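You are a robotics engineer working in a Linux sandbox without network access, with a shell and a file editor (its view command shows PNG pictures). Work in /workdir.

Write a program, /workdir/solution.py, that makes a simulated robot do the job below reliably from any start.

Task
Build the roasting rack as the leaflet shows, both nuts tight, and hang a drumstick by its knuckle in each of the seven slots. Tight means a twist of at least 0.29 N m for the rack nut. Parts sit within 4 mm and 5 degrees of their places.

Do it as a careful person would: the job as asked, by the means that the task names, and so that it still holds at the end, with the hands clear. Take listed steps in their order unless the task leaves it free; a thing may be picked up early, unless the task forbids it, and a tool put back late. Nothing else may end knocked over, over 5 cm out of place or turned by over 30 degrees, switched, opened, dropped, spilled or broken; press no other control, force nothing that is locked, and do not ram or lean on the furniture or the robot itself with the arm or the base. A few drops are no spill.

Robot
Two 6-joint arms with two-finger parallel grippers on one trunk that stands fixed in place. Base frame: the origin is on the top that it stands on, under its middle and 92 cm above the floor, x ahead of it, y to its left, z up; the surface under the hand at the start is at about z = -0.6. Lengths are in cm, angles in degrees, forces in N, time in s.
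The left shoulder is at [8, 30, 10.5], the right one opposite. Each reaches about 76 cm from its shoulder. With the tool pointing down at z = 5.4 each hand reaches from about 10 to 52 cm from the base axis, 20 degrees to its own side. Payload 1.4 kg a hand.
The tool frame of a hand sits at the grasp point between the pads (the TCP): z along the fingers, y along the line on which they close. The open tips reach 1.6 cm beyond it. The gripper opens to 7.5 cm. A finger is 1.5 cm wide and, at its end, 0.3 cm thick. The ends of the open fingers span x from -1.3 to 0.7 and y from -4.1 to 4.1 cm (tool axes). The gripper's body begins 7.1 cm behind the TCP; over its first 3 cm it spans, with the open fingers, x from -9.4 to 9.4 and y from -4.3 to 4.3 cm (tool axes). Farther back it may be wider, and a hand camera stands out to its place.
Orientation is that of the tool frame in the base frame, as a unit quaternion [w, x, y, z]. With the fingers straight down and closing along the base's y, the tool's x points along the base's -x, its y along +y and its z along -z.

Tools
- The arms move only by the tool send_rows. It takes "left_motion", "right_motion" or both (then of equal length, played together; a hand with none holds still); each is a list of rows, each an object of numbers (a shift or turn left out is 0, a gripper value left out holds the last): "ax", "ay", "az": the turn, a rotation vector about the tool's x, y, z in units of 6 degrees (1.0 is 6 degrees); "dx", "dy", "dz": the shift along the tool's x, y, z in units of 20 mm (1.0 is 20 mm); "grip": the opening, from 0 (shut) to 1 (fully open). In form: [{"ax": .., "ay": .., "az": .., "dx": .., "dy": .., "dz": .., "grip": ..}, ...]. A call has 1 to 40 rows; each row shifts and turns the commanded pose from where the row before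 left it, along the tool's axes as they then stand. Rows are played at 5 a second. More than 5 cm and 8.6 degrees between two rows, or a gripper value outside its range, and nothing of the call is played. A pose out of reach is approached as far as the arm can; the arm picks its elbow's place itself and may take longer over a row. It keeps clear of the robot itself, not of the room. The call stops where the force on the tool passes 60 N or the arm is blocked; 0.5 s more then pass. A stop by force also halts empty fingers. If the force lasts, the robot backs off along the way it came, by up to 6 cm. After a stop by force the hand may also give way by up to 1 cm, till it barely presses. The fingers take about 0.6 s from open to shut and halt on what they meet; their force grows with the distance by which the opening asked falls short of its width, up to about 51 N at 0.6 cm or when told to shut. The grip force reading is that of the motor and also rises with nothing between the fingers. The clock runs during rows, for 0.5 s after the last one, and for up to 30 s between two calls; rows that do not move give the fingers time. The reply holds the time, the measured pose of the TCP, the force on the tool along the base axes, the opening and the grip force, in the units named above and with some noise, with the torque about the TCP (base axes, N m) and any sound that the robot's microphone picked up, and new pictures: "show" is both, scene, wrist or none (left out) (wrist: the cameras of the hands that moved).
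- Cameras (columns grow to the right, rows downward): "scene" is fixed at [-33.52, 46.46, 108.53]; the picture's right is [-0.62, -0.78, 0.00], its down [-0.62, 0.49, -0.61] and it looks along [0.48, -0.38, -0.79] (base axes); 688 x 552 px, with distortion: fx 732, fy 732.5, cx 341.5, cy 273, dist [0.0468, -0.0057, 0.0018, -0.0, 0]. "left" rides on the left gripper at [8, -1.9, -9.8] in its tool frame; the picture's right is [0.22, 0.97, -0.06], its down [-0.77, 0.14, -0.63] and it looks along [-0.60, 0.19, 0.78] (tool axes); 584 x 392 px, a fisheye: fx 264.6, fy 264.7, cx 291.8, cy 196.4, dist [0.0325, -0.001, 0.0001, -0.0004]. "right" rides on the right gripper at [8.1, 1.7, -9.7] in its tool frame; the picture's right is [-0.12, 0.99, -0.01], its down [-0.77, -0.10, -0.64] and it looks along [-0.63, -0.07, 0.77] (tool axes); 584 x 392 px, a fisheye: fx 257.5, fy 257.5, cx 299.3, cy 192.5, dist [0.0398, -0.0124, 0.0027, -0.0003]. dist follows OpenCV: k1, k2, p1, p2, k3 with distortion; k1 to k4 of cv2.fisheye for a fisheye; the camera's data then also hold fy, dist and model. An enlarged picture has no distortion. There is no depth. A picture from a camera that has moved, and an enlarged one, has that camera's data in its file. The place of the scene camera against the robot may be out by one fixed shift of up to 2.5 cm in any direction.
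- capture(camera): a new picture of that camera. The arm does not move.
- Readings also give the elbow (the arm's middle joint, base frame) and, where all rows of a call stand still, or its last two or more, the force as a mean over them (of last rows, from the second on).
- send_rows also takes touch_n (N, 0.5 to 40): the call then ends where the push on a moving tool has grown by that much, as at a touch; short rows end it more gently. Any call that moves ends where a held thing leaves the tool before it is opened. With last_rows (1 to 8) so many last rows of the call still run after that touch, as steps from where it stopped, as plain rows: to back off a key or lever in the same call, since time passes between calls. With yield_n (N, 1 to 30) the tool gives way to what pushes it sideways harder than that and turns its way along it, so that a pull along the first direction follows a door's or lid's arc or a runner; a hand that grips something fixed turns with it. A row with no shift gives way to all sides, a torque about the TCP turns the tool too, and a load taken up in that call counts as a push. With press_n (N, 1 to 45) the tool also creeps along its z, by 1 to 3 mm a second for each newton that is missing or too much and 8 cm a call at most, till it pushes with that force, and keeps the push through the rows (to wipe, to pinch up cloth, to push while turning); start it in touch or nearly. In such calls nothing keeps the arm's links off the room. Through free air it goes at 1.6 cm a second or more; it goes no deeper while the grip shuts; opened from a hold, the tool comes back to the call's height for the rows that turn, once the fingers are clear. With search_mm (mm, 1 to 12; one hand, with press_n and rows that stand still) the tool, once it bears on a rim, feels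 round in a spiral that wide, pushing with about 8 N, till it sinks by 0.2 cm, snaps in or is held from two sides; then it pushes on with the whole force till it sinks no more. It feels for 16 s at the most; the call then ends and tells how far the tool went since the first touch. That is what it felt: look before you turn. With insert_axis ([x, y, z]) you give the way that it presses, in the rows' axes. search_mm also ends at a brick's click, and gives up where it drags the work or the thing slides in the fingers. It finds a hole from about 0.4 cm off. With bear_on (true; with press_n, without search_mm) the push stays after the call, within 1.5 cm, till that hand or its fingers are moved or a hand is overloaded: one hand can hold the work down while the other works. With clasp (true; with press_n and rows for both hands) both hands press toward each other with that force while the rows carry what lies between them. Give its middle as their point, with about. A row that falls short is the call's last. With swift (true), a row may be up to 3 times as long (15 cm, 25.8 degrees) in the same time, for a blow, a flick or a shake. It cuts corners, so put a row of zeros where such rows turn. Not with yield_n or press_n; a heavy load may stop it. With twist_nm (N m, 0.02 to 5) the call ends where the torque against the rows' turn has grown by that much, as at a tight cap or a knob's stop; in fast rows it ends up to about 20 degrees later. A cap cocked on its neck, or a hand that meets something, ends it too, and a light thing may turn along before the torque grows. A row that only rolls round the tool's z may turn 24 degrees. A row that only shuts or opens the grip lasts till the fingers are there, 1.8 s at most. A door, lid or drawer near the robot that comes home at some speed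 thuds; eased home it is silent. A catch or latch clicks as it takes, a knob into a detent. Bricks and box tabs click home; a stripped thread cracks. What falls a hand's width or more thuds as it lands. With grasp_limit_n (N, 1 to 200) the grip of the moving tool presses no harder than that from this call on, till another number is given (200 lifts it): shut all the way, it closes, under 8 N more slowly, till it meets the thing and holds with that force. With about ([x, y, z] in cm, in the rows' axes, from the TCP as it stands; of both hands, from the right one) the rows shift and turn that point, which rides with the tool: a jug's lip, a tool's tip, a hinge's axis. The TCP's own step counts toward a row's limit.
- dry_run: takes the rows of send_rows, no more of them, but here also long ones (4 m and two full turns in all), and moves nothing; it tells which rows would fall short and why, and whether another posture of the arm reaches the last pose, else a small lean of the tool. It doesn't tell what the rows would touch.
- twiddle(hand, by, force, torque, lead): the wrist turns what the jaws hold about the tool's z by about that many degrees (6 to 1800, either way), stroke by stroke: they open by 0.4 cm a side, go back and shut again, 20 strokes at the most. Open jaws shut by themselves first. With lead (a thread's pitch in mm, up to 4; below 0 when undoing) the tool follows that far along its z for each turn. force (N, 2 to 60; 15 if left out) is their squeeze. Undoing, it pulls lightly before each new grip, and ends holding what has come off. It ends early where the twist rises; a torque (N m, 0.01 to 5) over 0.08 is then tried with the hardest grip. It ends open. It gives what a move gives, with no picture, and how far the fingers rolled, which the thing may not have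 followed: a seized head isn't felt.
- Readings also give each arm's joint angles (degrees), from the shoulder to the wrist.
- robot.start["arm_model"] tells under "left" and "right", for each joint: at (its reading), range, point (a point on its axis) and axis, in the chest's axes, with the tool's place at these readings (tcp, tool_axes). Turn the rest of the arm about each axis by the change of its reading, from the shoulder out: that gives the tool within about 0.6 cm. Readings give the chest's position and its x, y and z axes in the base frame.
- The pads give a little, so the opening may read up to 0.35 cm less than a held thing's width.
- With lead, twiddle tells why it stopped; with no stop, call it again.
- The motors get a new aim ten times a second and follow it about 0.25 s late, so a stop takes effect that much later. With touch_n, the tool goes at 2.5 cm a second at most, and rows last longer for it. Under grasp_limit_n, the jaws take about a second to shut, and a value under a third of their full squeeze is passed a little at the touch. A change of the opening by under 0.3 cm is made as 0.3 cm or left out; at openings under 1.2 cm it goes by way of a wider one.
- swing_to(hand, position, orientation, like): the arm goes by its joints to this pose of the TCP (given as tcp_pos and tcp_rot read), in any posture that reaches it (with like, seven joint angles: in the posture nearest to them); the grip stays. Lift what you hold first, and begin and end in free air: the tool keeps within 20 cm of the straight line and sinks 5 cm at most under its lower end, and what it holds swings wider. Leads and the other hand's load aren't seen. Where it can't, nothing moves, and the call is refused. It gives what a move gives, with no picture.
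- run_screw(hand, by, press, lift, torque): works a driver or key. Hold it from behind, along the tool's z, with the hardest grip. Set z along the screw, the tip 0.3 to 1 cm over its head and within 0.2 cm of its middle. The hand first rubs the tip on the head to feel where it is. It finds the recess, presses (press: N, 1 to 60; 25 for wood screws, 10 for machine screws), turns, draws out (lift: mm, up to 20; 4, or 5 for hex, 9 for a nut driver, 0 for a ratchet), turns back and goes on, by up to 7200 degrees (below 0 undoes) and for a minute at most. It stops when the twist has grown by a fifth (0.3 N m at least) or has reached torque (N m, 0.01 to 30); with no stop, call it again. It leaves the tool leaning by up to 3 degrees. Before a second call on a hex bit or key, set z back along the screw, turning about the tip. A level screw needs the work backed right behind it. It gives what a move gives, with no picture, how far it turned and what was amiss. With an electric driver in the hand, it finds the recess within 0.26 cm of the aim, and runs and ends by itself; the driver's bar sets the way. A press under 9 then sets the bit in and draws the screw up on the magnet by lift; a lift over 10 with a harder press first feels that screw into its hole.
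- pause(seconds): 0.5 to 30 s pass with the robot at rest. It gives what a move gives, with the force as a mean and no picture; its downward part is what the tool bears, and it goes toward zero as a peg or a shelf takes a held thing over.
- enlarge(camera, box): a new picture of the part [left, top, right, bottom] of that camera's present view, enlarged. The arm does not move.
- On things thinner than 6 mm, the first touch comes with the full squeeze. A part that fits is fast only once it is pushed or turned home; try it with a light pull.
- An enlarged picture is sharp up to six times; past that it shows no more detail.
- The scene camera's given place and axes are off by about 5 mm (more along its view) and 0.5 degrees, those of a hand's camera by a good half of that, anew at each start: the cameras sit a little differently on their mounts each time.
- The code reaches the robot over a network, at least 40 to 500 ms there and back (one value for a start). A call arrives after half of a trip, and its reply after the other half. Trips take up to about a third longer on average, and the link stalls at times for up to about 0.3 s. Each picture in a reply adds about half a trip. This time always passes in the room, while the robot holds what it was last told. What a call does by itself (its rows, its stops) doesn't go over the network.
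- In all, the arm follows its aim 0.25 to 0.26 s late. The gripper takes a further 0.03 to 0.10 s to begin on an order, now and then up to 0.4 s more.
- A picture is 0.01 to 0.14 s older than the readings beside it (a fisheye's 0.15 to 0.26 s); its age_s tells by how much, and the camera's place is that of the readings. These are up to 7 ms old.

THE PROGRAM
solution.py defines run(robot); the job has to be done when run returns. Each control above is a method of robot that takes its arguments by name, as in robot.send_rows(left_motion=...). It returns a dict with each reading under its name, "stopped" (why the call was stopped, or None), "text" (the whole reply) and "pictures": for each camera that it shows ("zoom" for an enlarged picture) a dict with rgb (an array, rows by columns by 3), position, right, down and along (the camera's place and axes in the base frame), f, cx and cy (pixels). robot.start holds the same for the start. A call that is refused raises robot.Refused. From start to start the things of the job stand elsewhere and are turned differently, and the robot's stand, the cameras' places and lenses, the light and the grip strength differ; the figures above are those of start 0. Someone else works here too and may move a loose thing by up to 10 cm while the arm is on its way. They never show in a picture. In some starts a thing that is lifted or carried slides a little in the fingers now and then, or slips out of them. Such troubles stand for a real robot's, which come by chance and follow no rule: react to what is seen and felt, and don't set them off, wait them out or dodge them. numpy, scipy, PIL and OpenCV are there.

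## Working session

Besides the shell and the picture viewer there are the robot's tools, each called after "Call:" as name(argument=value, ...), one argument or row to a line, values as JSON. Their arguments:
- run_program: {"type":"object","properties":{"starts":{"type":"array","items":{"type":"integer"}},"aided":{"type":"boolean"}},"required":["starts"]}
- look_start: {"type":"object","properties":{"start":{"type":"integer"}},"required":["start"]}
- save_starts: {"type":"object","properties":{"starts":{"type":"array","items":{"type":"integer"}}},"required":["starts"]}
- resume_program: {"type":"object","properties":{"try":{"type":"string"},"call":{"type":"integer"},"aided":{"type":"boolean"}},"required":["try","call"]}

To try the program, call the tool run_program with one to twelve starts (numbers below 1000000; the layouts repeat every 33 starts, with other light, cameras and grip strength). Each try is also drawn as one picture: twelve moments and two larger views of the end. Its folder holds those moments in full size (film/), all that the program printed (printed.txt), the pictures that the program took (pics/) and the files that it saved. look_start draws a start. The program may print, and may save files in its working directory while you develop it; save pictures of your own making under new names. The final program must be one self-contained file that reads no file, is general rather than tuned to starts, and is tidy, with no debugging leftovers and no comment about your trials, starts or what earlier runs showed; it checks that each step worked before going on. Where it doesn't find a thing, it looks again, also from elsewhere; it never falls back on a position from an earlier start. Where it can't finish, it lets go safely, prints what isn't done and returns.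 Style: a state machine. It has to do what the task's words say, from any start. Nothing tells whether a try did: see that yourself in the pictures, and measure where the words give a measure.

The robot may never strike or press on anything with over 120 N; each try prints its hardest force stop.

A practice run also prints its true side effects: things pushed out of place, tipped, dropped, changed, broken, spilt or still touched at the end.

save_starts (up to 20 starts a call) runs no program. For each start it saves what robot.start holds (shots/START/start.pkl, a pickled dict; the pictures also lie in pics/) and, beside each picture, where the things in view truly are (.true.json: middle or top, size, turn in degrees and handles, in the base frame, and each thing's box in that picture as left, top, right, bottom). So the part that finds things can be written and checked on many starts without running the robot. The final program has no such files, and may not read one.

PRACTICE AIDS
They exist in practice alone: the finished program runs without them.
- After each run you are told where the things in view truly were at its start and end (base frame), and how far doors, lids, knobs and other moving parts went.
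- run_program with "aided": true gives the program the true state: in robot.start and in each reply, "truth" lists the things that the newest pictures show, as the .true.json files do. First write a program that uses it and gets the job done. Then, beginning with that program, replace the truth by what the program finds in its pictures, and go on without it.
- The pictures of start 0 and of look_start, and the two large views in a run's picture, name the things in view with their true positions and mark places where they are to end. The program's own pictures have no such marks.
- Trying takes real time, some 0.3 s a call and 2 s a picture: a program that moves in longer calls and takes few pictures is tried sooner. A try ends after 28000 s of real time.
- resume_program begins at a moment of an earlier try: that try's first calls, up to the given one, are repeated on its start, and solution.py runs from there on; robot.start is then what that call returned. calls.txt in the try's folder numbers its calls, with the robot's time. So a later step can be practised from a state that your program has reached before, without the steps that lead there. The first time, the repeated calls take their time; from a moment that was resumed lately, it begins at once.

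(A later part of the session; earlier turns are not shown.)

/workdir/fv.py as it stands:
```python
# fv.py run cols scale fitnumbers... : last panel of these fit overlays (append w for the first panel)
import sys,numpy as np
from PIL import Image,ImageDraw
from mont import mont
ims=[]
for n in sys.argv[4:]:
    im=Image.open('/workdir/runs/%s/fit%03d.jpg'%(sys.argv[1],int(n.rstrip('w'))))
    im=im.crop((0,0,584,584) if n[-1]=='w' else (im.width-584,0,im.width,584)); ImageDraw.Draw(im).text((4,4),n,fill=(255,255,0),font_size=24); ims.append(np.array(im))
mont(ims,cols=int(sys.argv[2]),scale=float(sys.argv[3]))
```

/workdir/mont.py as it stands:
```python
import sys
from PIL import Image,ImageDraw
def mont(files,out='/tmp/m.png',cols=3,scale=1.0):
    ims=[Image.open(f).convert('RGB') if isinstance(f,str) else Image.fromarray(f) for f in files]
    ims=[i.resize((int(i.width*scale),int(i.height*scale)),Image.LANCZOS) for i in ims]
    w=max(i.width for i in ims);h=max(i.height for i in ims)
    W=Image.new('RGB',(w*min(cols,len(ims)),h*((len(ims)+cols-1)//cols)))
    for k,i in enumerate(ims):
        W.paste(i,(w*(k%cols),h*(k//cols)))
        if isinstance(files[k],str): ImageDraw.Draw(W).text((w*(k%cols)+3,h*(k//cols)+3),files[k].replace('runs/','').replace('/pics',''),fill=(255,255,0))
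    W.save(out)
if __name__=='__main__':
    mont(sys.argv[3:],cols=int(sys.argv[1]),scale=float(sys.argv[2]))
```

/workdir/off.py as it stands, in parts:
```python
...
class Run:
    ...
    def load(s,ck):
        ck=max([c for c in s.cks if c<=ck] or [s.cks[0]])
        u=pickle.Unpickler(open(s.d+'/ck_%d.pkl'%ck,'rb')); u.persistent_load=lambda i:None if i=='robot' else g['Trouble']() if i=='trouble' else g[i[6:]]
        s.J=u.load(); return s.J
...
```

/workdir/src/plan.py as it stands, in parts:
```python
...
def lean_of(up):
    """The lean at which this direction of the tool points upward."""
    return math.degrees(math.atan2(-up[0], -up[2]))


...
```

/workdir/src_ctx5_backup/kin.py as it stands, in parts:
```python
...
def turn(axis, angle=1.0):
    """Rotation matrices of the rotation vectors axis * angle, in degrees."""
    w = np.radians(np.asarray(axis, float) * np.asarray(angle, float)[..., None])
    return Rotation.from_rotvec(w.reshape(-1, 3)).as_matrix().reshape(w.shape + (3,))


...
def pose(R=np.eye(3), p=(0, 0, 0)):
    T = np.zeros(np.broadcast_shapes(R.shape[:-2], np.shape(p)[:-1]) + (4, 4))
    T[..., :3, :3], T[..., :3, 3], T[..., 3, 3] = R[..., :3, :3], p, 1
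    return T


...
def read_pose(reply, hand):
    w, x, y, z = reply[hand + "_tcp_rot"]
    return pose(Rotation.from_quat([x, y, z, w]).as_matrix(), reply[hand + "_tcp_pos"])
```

```bash
cd /workdir && python - <<'E'
import re,glob,pickle
for d in sorted(glob.glob('runs/026_*')):
    t=open(d+'/out.txt').read().split('\n'); out=[]
    for i,l in enumerate(t):
        if 'fetch knuckle' in l:
            s=''
            for m in t[i+1:i+12]:
                if '] open' in m: s+=m.split('] open')[1]+' '
                if 'upright' in m: w=m.split(); s+='sl%s t%s F%s'%(w[4].split('.')[0],w[6],w[11]); break
                if 'TROUBLE' in m: s+='DROP'+m.split()[0] if 'held' in m else 'T'; break
            out.append(('R' if 'right' in l else 'L')+s)
    print(d[-2:],' |'.join(out))
L=pickle.load(open('runs/026_start42/log.pkl','rb'))
for i,(n,k,r) in enumerate(L):
    if r.get('stopped') and 'held' in r['stopped']:
        print(i,[(len(L[j][1].get(h+'_motion')),L[j][1].get('grasp_limit_n'),L[j][2].get(h+'_opening'),L[j][2].get(h+'_finger_force')) for j in range(i-3,i+1) for h in ('left','right') if h+'_motion' in L[j][1]])
for s in (58,33,45,48,65):
  L=pickle.load(open('runs/026_start%d/log.pkl'%s,'rb'))
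  for i,(n,k,r) in list(enumerate(L)):
    if 'out of reach' in r['text'] and not(s==33 and i>260): j=r['text'].index('out of reach'); print(s,i,[len(v) for x,v in k.items() if 'motion' in x],r['text'][j-11:j+200].replace('\n',' ').replace('out of reach, approached as far as the arm can',''))
E
```

```text
33 
41 L 0.08 3.00 sl14 t0.03 F2.40 |R 0.08 2.00 sl3 t0.13 F1.70 |R 0.08 2.50 sl3 t0.11 F1.00 |L 0.08 2.60 sl6 t0.06 F1.70 |R 0.10 1.30 sl32 t-0.00 F4.60 |L 0.08 2.00 sl-4 t0.12 F1.50 |RT |RT
42 R 0.08 2.50 sl1 t0.01 F1.50 |R 0.08 2.20 DROP[832] |R 0.08 2.20 sl-3 t0.01 F2.70 |R 0.08 2.20 DROP[897] |R 0.08 2.50 DROP[917] |R 0.08 1.50 sl1 t-0.00 F2.00 |L 0.08 2.70 DROP[981]
45 L 0.09 2.00 sl1 t-0.12 F7.80 |R 0.09 3.30 sl19 t-0.06 F3.20 |L 0.09 1.40 sl-0 t-0.11 F7.00 |R 0.09 1.70 sl-38 t0.18 F4.90 |R 0.09 2.90 sl18 t0.03 F1.70 |L 0.12 1.00 sl31 t-0.04 F3.40 |LT |L 0.09 2.10 sl13 t0.04 F1.90 |R 0.06 3.30 sl-14 t0.29 F2.20 |L 0.09 2.60 sl-11 t0.14 F1.40 |RT |LT |L 0.09 2.20 sl-11 t-0.09 F2.00
48 R 0.10 2.50 DROP[873] |R 0.10 2.90 DROP[896] |R 0.10 1.90 sl1 t0.00 F5.50 |R -0.00 3.20 sl7 t0.01 F4.50 |R 0.10 2.60 DROP[989] |R 0.10 2.90 sl1 t0.00 F0.90
49 
56 R 0.07 2.70 sl4 t-0.11 F2.00 |R 0.07 3.40 sl10 t0.12 F2.20 |L 0.09 2.50 sl4 t-0.11 F1.80 |R 0.11 1.60 sl-0 t0.09 F6.00 |R 0.11 2.30 sl-2 t0.08 F13.30 |L 0.09 2.70 sl-2 t-0.11 F1.40 |L 0.09 2.40 sl-0 t0.01 F1.80 |R 0.05 2.70  |R 0.01 1.90 
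57 R 0.06 3.20 sl16 t-0.08 F2.50 |R 0.06 2.90 sl15 t-0.08 F2.30 |R 0.10 2.40 sl-0 t-0.09 F8.00 |R 0.07 3.10 sl-13 t-0.14 F2.20 |L 0.07 2.60 sl11 t-0.11 F1.70 |R 0.06 2.10 sl-1 t0.31 F6.70 |R 0.08 3.10 sl-10 t-0.04 F2.20 |R -0.00 2.50  |R 0.11 0.80 
58 L 0.10 1.80 sl1 t-0.10 F6.20 |R 0.10 1.30 sl3 t-0.07 F4.30 |L 0.10 1.60 sl20 t0.03 F5.00 |R 0.10 1.30 sl4 t-0.08 F2.00 |L 0.10 1.90 sl1 t0.04 F1.30 |R 0.10 0.80 sl22 t-0.18 F3.80 |R 0.10 1.80 sl7 t-0.14 F1.60 |R 0.03 1.10  |R 0.03 1.20  |L 0.06 3.20 
65 R 0.08 2.80 sl12 t0.14 F2.30 |R 0.12 0.90 sl17 t-0.11 F3.20 |L 0.08 3.20 sl6 t0.12 F2.50 |R 1.79 0.10 T |R 1.79 0.90 T |R 0.08 2.60 sl3 t0.12 F1.90 |R 0.58 0.60 T |R 0.08 2.20 sl3 t-0.11 F1.20 |R 0.08 2.50 DROP[806]
831 [(1, 1, 2.35, 18.1), (1, 1, 2.77, 0.1), (1, 1, 2.42, 2.2), (15, 2, 0.0, 14.7)]
896 [(1, 1, 2.38, 5.4), (1, 1, 2.77, 0.2), (1, 1, 2.42, 2.2), (15, 2, 1.1, 0.0)]
916 [(1, 1, 2.38, 4.8), (1, 1, 2.77, 0.0), (1, 1, 2.42, 2.5), (15, 2, 1.38, 0.1)]
980 [(1, 1, 2.38, 5.6), (1, 1, 2.77, 0.0), (1, 1, 2.42, 2.7), (15, 2, 0.0, 13.8)]
58 512 [11]  left hand : row 9 (row 9: the arm would meet the other arm; short by 0.1 cm and 10.0 degrees) right_tcp_pos: [17.64, -11.97, 14.91] right_tcp_rot: [0.074, -0.415, 0
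58 693 [4] right hand : row 1 (row 1: the arm would meet the other arm; short by 0.4 cm and 0.0 degrees) right joints allow a turn about the tool's z of: [80.0, 0.0] the right 
58 709 [11]  left hand : row 10 (row 10: the arm would meet the other arm; short by 0.1 cm and 11.0 degrees) right_tcp_pos: [17.57, -12.04, 14.92] right_tcp_rot: [0.08, -0.415, 
33 216 [4]  left hand : row 1 (row 1: the arm would meet the other arm; short by 1.1 cm and 1.0 degrees) right_tcp_pos: [20.32, -6.9, 15.76] right_tcp_rot: [0.102, 0.308, 0.945
33 227 [15]  left hand : row 15 (row 15: the arm would meet the other arm; short by 0.4 cm and 1.0 degrees) right_tcp_pos: [20.21, -7.03, 15.81] right_tcp_rot: [0.109, 0.302, 0.
33 229 [6] right hand : row 2 (row 2: the arm would meet the other arm; short by 0.5 cm and 0.0 degrees) right joints allow a turn about the tool's z of: [20.0, 0.0] chest posi
33 244 [13] right hand : row 7 (row 7: the arm would meet the other arm; short by 0.1 cm and 10.0 degrees) right joints allow a turn about the tool's z of: [120.0, 0.0] chest po
33 246 [6]  left hand : row 2 (row 2: the arm would meet the other arm; short by 0.5 cm and 0.0 degrees) right_tcp_pos: [20.69, -7.47, 15.68] right_tcp_rot: [0.074, -0.47, 0.87
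33 256 [11]  left hand : row 11 (row 11: the arm would meet the other arm; short by 0.3 cm and 1.0 degrees) right_tcp_pos: [19.88, -7.09, 15.64] right_tcp_rot: [0.191, 0.219, 0.
45 210 [4]  left hand : row 3 (row 3: the arm would meet the other arm; short by 0.4 cm and 1.0 degrees) right_tcp_pos: [15.8, -10.82, 15.89] right_tcp_rot: [0.094, 0.12, 0.988
45 212 [6]  left hand : row 2 (row 2: the arm would meet the other arm; short by 0.7 cm and 0.0 degrees) right_tcp_pos: [15.8, -10.82, 15.89] right_tcp_rot: [0.094, 0.12, 0.988
45 321 [5] right hand : row 4 (row 4: joint 4 at its end (1 is at the shoulder); short by 0.3 cm and 0.0 degrees) right joints allow a turn about the tool's z of: [40.0, -120.0
45 393 [11] right hand : row 11 (row 11: the arm would meet the other arm; short by 0.0 cm and 4.0 degrees) right joints allow a turn about the tool's z of: [0.0, -40.0] chest p
48 476 [5] right hand : row 5 (row 5: joint 4 at its end (1 is at the shoulder); short by 1.3 cm and 3.0 degrees) right joints allow a turn about the tool's z of: [20.0, -40.0]
65 423 [1] right hand : row 1 (row 1: joint 4 at its end (1 is at the shoulder); short by 0.6 cm and 1.0 degrees) right joints allow a turn about the tool's z of: [140.0, -10.0
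```

```bash
cd /workdir && awk '/STATE hang_drumstick/{f=1} f' runs/026_start45/out.txt | grep -v -E "STATE|time|miss|cand|  fit.* (rail|knuckle)" | cut -c1-175 | sed -E 's/  */ /g' | sed -n 22,112p
```

```text
[715] upright 17.53 slant -0.19 tilt -0.06 way 121.88 20 0.39 7.90 [-0.01 -0. 0.27]
[726] held 2.14 0.96 [-0.03 -0.04 0.27] at [-0.02 -1.99 1.01]
[731] hung (8.7, -1) [ 0.02 -2.04 0.01]
[731] fetch knuckle [29.96 20.81 2.07] left 0.98 z [ 0.04 -0.34 -0.94]
[736] fit94 drumstick [29.94 20.85 2.04] d [-0.02 0.04 -0.01] [0.23 0.03 0.12] sup 0.86 0.49 81 L
[741] open 0.09 1.40
[744] fit95 drumstick [29.41 24.43 13.06] d [-0.04 0.01 -0.03] [-0.1 -0.1 -0. ] sup 0.79 0.43 117 LL
[744] upright 18.97 slant -0.92 tilt -0.11 way -13.06 20 0.56 7.00 [ 0.07 -0.01 1.12]
[747] fit96 drumstick [16.42 10.77 14.18] d [-0. 0.01 -0.01] [-0.11 -0. -0. ] sup 0.80 0.42 119 LL
[747] upright 19.07 slant 0.81 tilt -0.11 way -13.06 20 0.56 6.40 [ 0.16 -0.04 0.99]
[755] held 2.11 0.23 [ 0.14 -0.05 1.02] at [-0.05 -1.63 0.29]
[760] hung (-8.7, -1) [-0.09 -1.59 0. ]
[760] fetch knuckle [ 26.15 -30.22 1.96] right 0.97 z [ 0. 0. -1.]
[765] fit102 drumstick [ 26.14 -30.14 1.97] d [0.01 0.07 0.02] [ 0.01 -0.01 -0.14] sup 0.79 0.48 72 L
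[773] open 0.09 1.70
[776] fit103 drumstick [ 26.05 -26.88 13.08] d [ 0.03 -0. -0.09] [-6.93 3.59 -0. ] sup 0.41 0.20 51 LL
[776] upright -37.95 slant -38.09 tilt 0.18 way 47.75 15 0.41 4.90 [-0.03 -0.06 1.02]
[779] fit104 drumstick [ 31.67 -31.03 19.06] d [-0.05 0.01 -0.03] [-0.11 -0.22 -0. ] sup 0.73 0.42 113 LL
[779] upright 17.97 slant -34.08 tilt -0.03 way 122.75 20 0.42 4.20 [-0.1 -0.04 0.93]
[783] fit105 drumstick [13.07 -0.81 16.44] d [ 0.05 -0.01 0.02] [0.05 0.32 0. ] sup 0.79 0.51 102 LL
[783] upright 19.36 slant 2.62 tilt -0.02 way 122.75 20 0.42 4.70 [0.07 0.02 0.73]
[796] held 2.14 0.50 [ 0.17 -0.02 0.62] at [ 0.15 -1.95 0.49]
[801] hung (2.9, -1) [-0.01 -2.12 0.01]
[801] fetch knuckle [ 40.89 -30.68 1.94] right 1.02 z [-0. 0. -1.]
[805] fit111 drumstick [ 40.89 -30.58 1.97] d [0.02 0.1 0.02] [-0.07 0. -0.25] sup 0.83 0.48 71 L
[815] open 0.09 2.90
[818] fit112 drumstick [ 41. -27.09 13.16] d [ 0.03 -0. 0.02] [-0.04 0.08 0. ] sup 0.77 0.46 116 LL
[818] upright 19.64 slant 18.88 tilt 0.03 way 16.95 20 0.46 1.70 [ 0.01 -0.01 0.68]
[821] fit113 drumstick [23.54 -5.47 17.03] d [ 0.09 -0.01 0.05] [ 0.01 -0.85 -0. ] sup 0.58 0.32 100 LL
[821] upright 20.18 slant 0.80 tilt 0.04 way 16.95 20 0.46 7.20 [ 0.13 -0.01 0.56]
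[831] held 2.14 0.63 [ 0.11 -0.03 0.54] at [0.05 1.95 0.53]
[836] hung (5.8, 1) [0.1 1.81 0.09]
[836] fetch knuckle [20.53 20.62 2.04] left 0.88 z [-0.13 -0.48 -0.87]
[841] fit119 drumstick [20.53 20.73 2.03] d [0. 0.1 0.02] [ 0.28 -0.08 -0.07] sup 0.86 0.47 88 L
[843] open 0.12 1.00
[846] fit120 drumstick [21.51 24.47 13.73] d [ 0.07 0. -0.01] [-0.05 0.69 0. ] sup 0.90 0.54 68 LL
[846] upright 59.45 slant 31.89 tilt -0.04 way -13.11 45 0.43 3.40 [-0.11 0.01 0.52]
[849] fit121 drumstick [23.63 26.03 13.58] d [0.14 0.02 0.03] [-0.15 0.7 0. ] sup 0.89 0.52 95 LL
[849] upright 38.73 slant 25.27 tilt -0.07 way -13.11 40 0.46 3.70 [-0.02 -0.07 0.43]
[852] fit122 drumstick [25.8 5.9 16.62] d [-0.05 -0.01 0.01] [ 0.02 -0.42 0. ] sup 0.95 0.55 61 LL
[852] upright 62.37 slant 24.96 tilt -0.02 way -13.11 45 0.43 3.70 [-0.25 0.02 0.75]
[855] fit123 drumstick [32.25 10.18 14.58] d [-0.01 -0.01 -0. ] [ 0.07 -0.07 0. ] sup 0.86 0.46 94 LL
[855] upright 37.25 slant 17.02 tilt -0.06 way -13.11 35 0.48 2.80 [-0.18 0.03 0.68]
[858] fit124 drumstick [25.73 5.62 16.85] d [-0.03 -0. 0.01] [ 0.18 -2.01 0. ] sup 0.95 0.56 57 LL
[858] upright 62.79 slant 26.59 tilt -0.02 way -13.11 45 0.43 3.30 [-0.2 0.02 0.73]
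[861] fit125 drumstick [12.08 5.97 19.32] d [ 0.01 -0. -0. ] [-0.09 0.5 0. ] sup 0.73 0.42 94 LL
[861] upright 37.45 slant 19.00 tilt -0.07 way -13.11 35 0.48 3.40 [-0.07 0.03 0.69]
[864] fit126 drumstick [25.82 5.49 17.88] d [-0.04 -0.01 -0. ] [ 0.31 -1.94 0. ] sup 0.89 0.55 61 LL
[864] upright 65.46 slant 28.35 tilt -0.01 way -13.11 45 0.43 3.40 [-0.21 0.04 0.75]
[867] fit127 drumstick [30.06 14.18 15.11] d [ 0.04 -0. 0.01] [ 0.03 0.23 -0. ] sup 0.88 0.49 98 LL
[867] upright 35.81 slant 18.80 tilt -0.07 way -13.11 35 0.48 3.00 [-0.07 0.02 0.58]
[870] fit128 drumstick [25.91 5.57 16.97] d [-0.03 0. 0.01] [-0.21 0.82 0. ] sup 0.92 0.55 53 LL
[870] upright 61.38 slant 26.75 tilt -0.02 way -13.11 45 0.43 2.60 [-0.2 0.01 0.8 ]
[871] TROUBLE hang_drumstick the drumstick does not hang straight
[874] fit129 drumstick [30.83 5.48 13.62] d [-0.02 -0. -0. ] [-0.03 0.05 -0. ] sup 0.81 0.43 89 LL
[874] upright 35.67 slant 16.77 tilt -0.07 way 1.89 35 0.43 2.90 [-0.19 0.01 0.71]
[877] fit130 drumstick [25.62 5.35 16.86] d [-0.03 -0. 0.01] [-0.03 -0.29 0. ] sup 0.91 0.54 57 LL
[877] upright 65.29 slant 30.82 tilt -0.01 way 1.89 40 0.41 3.30 [-0.17 -0. 0.78]
[880] fit131 drumstick [26.63 17.55 15. ] d [0.06 0. 0.02] [-0.02 0.31 -0. ] sup 0.90 0.53 103 LL
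[880] upright 35.11 slant 24.91 tilt -0.07 way -13.11 35 0.48 2.50 [-0.07 -0.02 0.51]
[883] fit132 drumstick [25.78 5.58 17.01] d [-0.03 0.01 0. ] [-0.16 -0.6 0. ] sup 0.95 0.56 56 LL
[883] upright 66.77 slant 33.06 tilt -0.01 way -13.11 45 0.43 3.30 [-0.23 -0.03 0.76]
[886] fit133 drumstick [11.34 5.89 15.35] d [ 0.11 -0. 0.02] [ 0.08 0.57 -0. ] sup 0.81 0.50 94 LL
[886] upright 34.22 slant 21.28 tilt -0.07 way -13.11 35 0.48 2.90 [0.08 0.01 0.54]
[889] fit134 drumstick [26.07 5.28 17.51] d [-0.03 0. -0.02] [ 0.32 -3.59 0. ] sup 0.90 0.55 60 LL
[889] upright 63.00 slant 29.46 tilt -0.02 way -13.11 30 0.51 2.60 [-0.2 0. 0.77]
[892] fit135 drumstick [33.58 10.99 13.8 ] d [0.03 0. 0.02] [-0.01 0.14 -0. ] sup 0.85 0.46 118 LL
[892] upright 26.29 slant 24.69 tilt -0.09 way -13.11 25 0.53 3.40 [-0.06 -0.01 0.57]
[895] fit136 drumstick [25.94 5.41 17.25] d [-0.03 0.01 -0.01] [ 0. -2.29 0. ] sup 0.79 0.41 58 LL
[895] upright 65.55 slant 40.44 tilt -0.03 way -13.11 40 0.46 2.80 [-0.23 -0. 0.76]
[898] fit137 drumstick [22.84 18.39 16.26] d [0. 0. 0.] [-0.02 0.01 -0. ] sup 0.91 0.54 119 LL
[898] upright 24.66 slant 24.38 tilt -0.08 way -13.11 25 0.53 2.90 [-0.14 -0.01 0.68]
[899] TROUBLE hang_drumstick the drumstick does not hang straight
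[905] fetch knuckle [20.53 20.73 2.03] left 0.93 z [-0.13 -0.48 -0.87]
[909] fit138 drumstick [20.5 19.97 2.02] d [-1.04 -0.62 0.02] [ 0.31 -0.15 13.22] sup 0.81 0.44 88 L
[909] TROUBLE hang_drumstick the drumstick has moved
[910] fetch knuckle [20.5 19.97 2.02] left 1.27 z [-0.01 -0.5 -0.87]
[914] fit139 drumstick [20.47 19.98 2.04] d [-0.04 0.01 0.02] [0.08 0. 0.12] sup 0.85 0.47 88 L
[918] open 0.09 2.10
[921] fit140 drumstick [20.59 24.01 13.58] d [ 0.01 0. -0. ] [-0. 0.02 -0. ] sup 0.88 0.50 80 LL
[921] upright 43.11 slant 13.05 tilt 0.04 way -13.11 45 0.43 1.90 [-0.03 0. 0.73]
[924] fit141 drumstick [25.66 6.02 16.57] d [-0.02 0. -0. ] [-0.13 -0.19 0. ] sup 0.98 0.59 54 LL
[924] upright 42.08 slant -0.08 tilt 0.04 way -13.11 40 0.46 7.60 [-0.13 -0.01 0.79]
[935] held 2.14 0.58 [-0.12 0.02 0.8 ] at [0.07 1.97 0.61]
[940] hung (-5.8, 1) [-0.1 2.1 0.01]
[940] fetch knuckle [ 18.79 -30. 1.93] right 0.03 z [-0.13 -0.34 -0.93]
[945] fit147 drumstick [ 18.77 -29.97 1.95] d [-0.01 0.03 0.02] [ 0.03 -0.02 -0.14] sup 0.94 0.49 66 L
[949] open 0.06 3.30
[952] fit148 drumstick [ 19.31 -25.59 13.57] d [-0.02 -0.02 -0.01] [ 0.2 -0.2 0. ] sup 0.46 0.26 80 LL
[952] upright -20.29 slant -14.90 tilt 0.29 way 181.59 -20 0.29 2.20 [-0.23 0.04 0.73]
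[955] fit149 drumstick [23.97 -0.42 14.67] d [ 0.03 0.02 -0.13] [-0.82 2.89 -0. ] sup 0.40 0.20 82 LL
```

```bash
cd /workdir && cat > lean.py <<'E'
from off import *
import sys
R=Run(sys.argv[1])
for c in map(int,sys.argv[2:]):
    n,k,r=R.L[c]; h=[x[:-7] for x in k if 'motion' in x][0]
    p=[x[2] for x in R.L[:c] if h+'_tcp_pos' in x[2]][-1]; T=read_pose(p,h); o=[]
    for row in k[h+'_motion']:
        T=T@pose(turn(np.array([row['ax'],row['ay'],row['az']])*6),np.array([row['dx'],row['dy'],row['dz']])*2); o.append('%d/%d'%(lean_of(T[2,:3]),np.degrees(np.arcsin(T[2,1]))))
    print(c,k['grasp_limit_n'],' '.join(o),r[h+'_opening'])
E
python lean.py 026_start45 847 850 853 856 893; python fv.py 026_start45 2 0.45 121 122 123 124
```

```text
847 2 27/1 25/0 21/0 18/0 16/0 15/0 2.18
850 5 14/0 13/1 13/2 12/3 12/4 12/5 13/6 14/7 15/8 17/9 19/9 20/9 21/9 21/9 22/9 24/8 26/7 28/6 30/4 32/2 34/0 35/-2 37/-5 38/-7 38/-8 2.18
853 5 36/-6 34/-5 30/-4 27/-3 23/-3 21/-3 19/-3 2.18
856 5 22/-3 25/-3 29/-4 33/-6 36/-7 37/-8 2.18
893 5 4/-1 6/0 9/0 12/0 15/-1 18/-2 21/-4 24/-6 26/-7 27/-8 2.18
```

View /tmp/m.png

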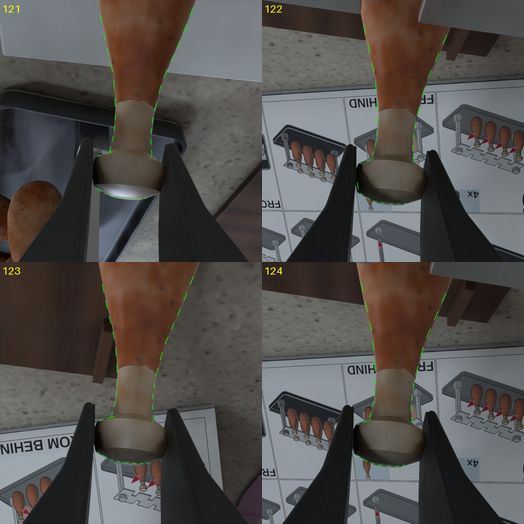

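```bash
cd /workdir && python - <<'E'
import cv2,numpy as np
f=lambda n:cv2.resize(cv2.imread('runs/026_start45/fit%03d.jpg'%n)[:,:584],(380,380))
cv2.imwrite('/tmp/m.png',np.vstack([np.hstack([f(121),f(122),f(136)]),np.hstack([f(103),f(148),f(149)])]))
E
awk '/STATE hang_drumstick/{f=1} f' runs/026_start45/out.txt | grep -v -E "STATE|time|miss|cand|  fit.* (rail|knuckle)" | cut -c1-150 | sed -E 's/  */ /g' | sed -n 113,150p
```

```text
[955] upright -22.55 slant 0.33 tilt 0.28 way 181.59 -20 0.29 3.70 [-0.2 -0. 0.76]
[968] held 2.14 0.52 [-0.37 -0.03 0.91] at [-0.01 1.6 0.56]
[973] hung (0.0, 1) [ 0.06 2.39 -0.01]
[987] fit156 nut [ 16.88 -10.05 13.49] d [0.02 0.01 0.02] [ 0. -0. 0.] sup 0.81 0.42 162 LLLLL
[987] seen nut 12.10 [12.19 0.07 0.05]
[987] fit157 nut [22.01 12.32 13.45] d [ 0.04 0.03 -0.06] [-0. 0. 0.] sup 0.78 0.46 204 LLLLL
[987] seen nut -12.10 [-12.05 0.03 -0. ]
[987] seen drumstick (2.9, -1) [ 2.87 -2.88 0.01]
[987] seen drumstick (-5.8, 1) [-5.82 2.16 -0.1 ]
[987] seen drumstick None [ 8.72 -2.04 0.08]
[987] seen drumstick (5.8, 1) [ 5.83 1.92 -0.06]
[987] seen drumstick None [-2.91 -1.59 0.01]
[987] seen drumstick None [-8.79 -1.59 0.04]
[987] seen drumstick (0.0, 1) [-0.01 2.4 -0.1 ]
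[998] adopt drumstick [ 5.76 -3.4 2.92] [-0.97 0.23 -0.09] 0.39 0.65
[998] adopt drumstick [7.27 7.14 1.29] [-0.93 0.18 -0.33] 0.35 0.60
[1020] adopt drumstick [ 8.7 11.65 1.31] [-0.91 0.23 -0.33] 0.41 0.72
[1020] fetch knuckle [ 8.7 11.65 1.31] left 0.78 z [ 0.33 -0.08 -0.94]
[1025] fit165 drumstick [ 8.59 11.66 1.34] d [-0.11 0.03 0.06] [-0.09 -0.44 0.23] sup 0.77 0.39 84 L
[1037] open 0.09 2.60
[1040] fit166 drumstick [12.08 10.74 12.8 ] d [ 0. 0.03 -0. ] [-2.85 4.5 -0. ] sup 0.71 0.38 119 LL
[1040] upright 8.18 slant -11.79 tilt 0.14 way 332.00 10 0.54 1.40 [-0.1 0.03 0.49]
[1043] fit167 drumstick [15.19 5.4 14.91] d [ 0.01 -0.02 0.01] [ 0.2 -0.02 0. ] sup 0.48 0.26 82 LL
[1043] upright 37.89 slant 29.10 tilt 0.32 way 332.00 35 0.43 6.90 [-0.19 0.17 0.46]
[1055] held 2.11 1.21 [-0.17 0.18 0.47] at [ 0.15 -2.44 1.46]
[1056] TROUBLE hang_drumstick the drumstick does not go into its slot
[1059] fit172 drumstick [16.55 4.82 14.6 ] d [-0.02 -0. -0. ] [-0.03 -0.12 0. ] sup 0.88 0.57 68 LL
[1059] upright 32.73 slant -6.36 tilt 0.20 way -12.58 30 0.51 6.40 [-0.3 0.05 0.64]
[1062] fit173 drumstick [17.25 9.82 14.49] d [-0.03 -0. -0. ] [-0.02 -0.19 0. ] sup 0.91 0.48 92 LL
[1062] upright 33.05 slant -1.42 tilt 0.21 way 2.42 35 0.43 6.50 [-0.31 0.05 0.67]
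[1065] fit174 drumstick [17.21 10.34 14.39] d [0. 0. 0.] [-0.01 -0.01 0. ] sup 0.89 0.53 107 LL
[1065] upright 32.62 slant -1.71 tilt 0.21 way 2.42 30 0.46 6.60 [-0.25 0.06 0.59]
[1077] held 2.11 0.94 [-0.26 0.03 0.62] at [ 0.01 -1.64 0.94]
[1082] hung (-8.7, -1) [-0.03 -1.75 -0. ]
[1082] fetch knuckle [7.27 7.14 1.29] right -0.10 z [ 0.17 -0.03 -0.98]
[1087] fit180 drumstick [6.77 8.83 1.44] d [-1.06 0.21 0.04] [ 1.11 1.16 -21.33] sup 0.92 0.46 71 L
[1087] TROUBLE hang_drumstick the drumstick has moved
[1088] ease drumstick -0.17 1.25 -0.05 [18.57 20.73 1.88] [-0.52 -0.8 -0.3 ]
```

View /tmp/m.png

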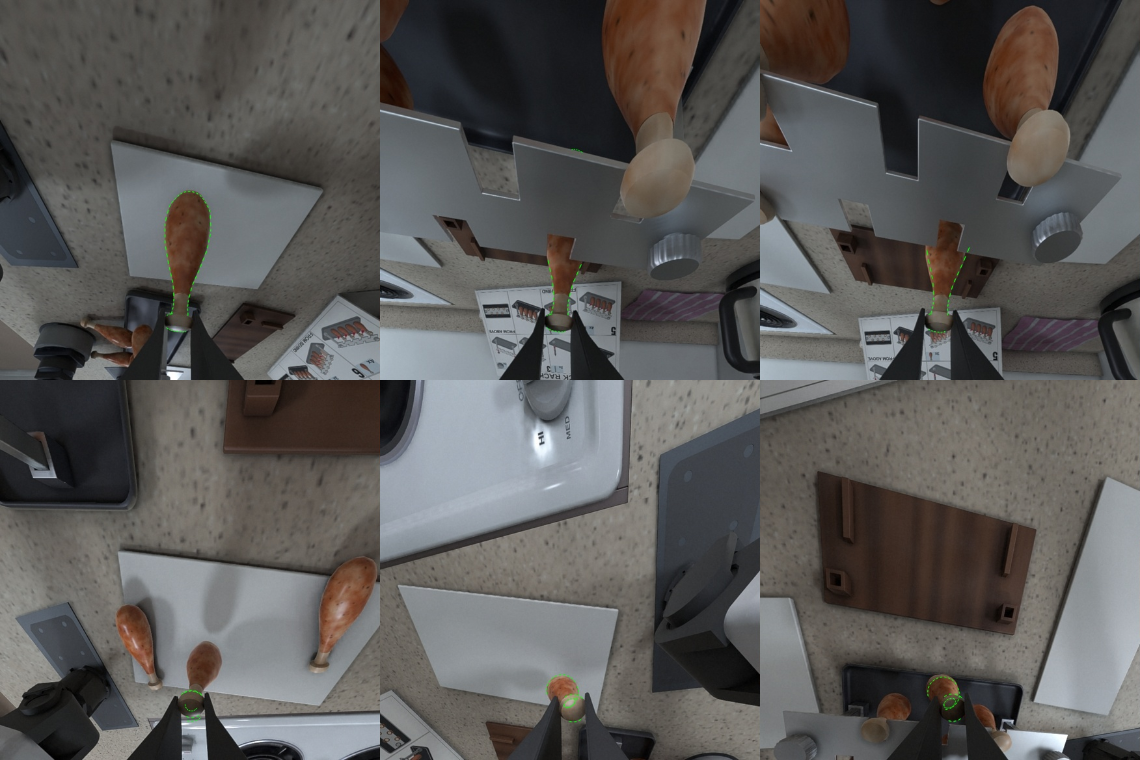

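```bash
cd /workdir && wc -l src/*.py
```

```text
   208 src/arm.py
   319 src/cam.py
    21 src/cam0.py
    45 src/dv.py
    36 src/e1.py
    27 src/e10.py
    54 src/e11.py
    18 src/e12.py
    54 src/e13.py
    23 src/e14.py
    43 src/e2.py
    34 src/e3.py
    41 src/e4.py
    29 src/e5.py
    26 src/e6.py
    31 src/e7.py
    11 src/e8.py
    37 src/e9.py
   122 src/find.py
   194 src/fit.py
    24 src/h1.py
   746 src/job.py
   129 src/kin.py
   227 src/plan.py
    19 src/rec.py
   205 src/room.py
  2723 total
```

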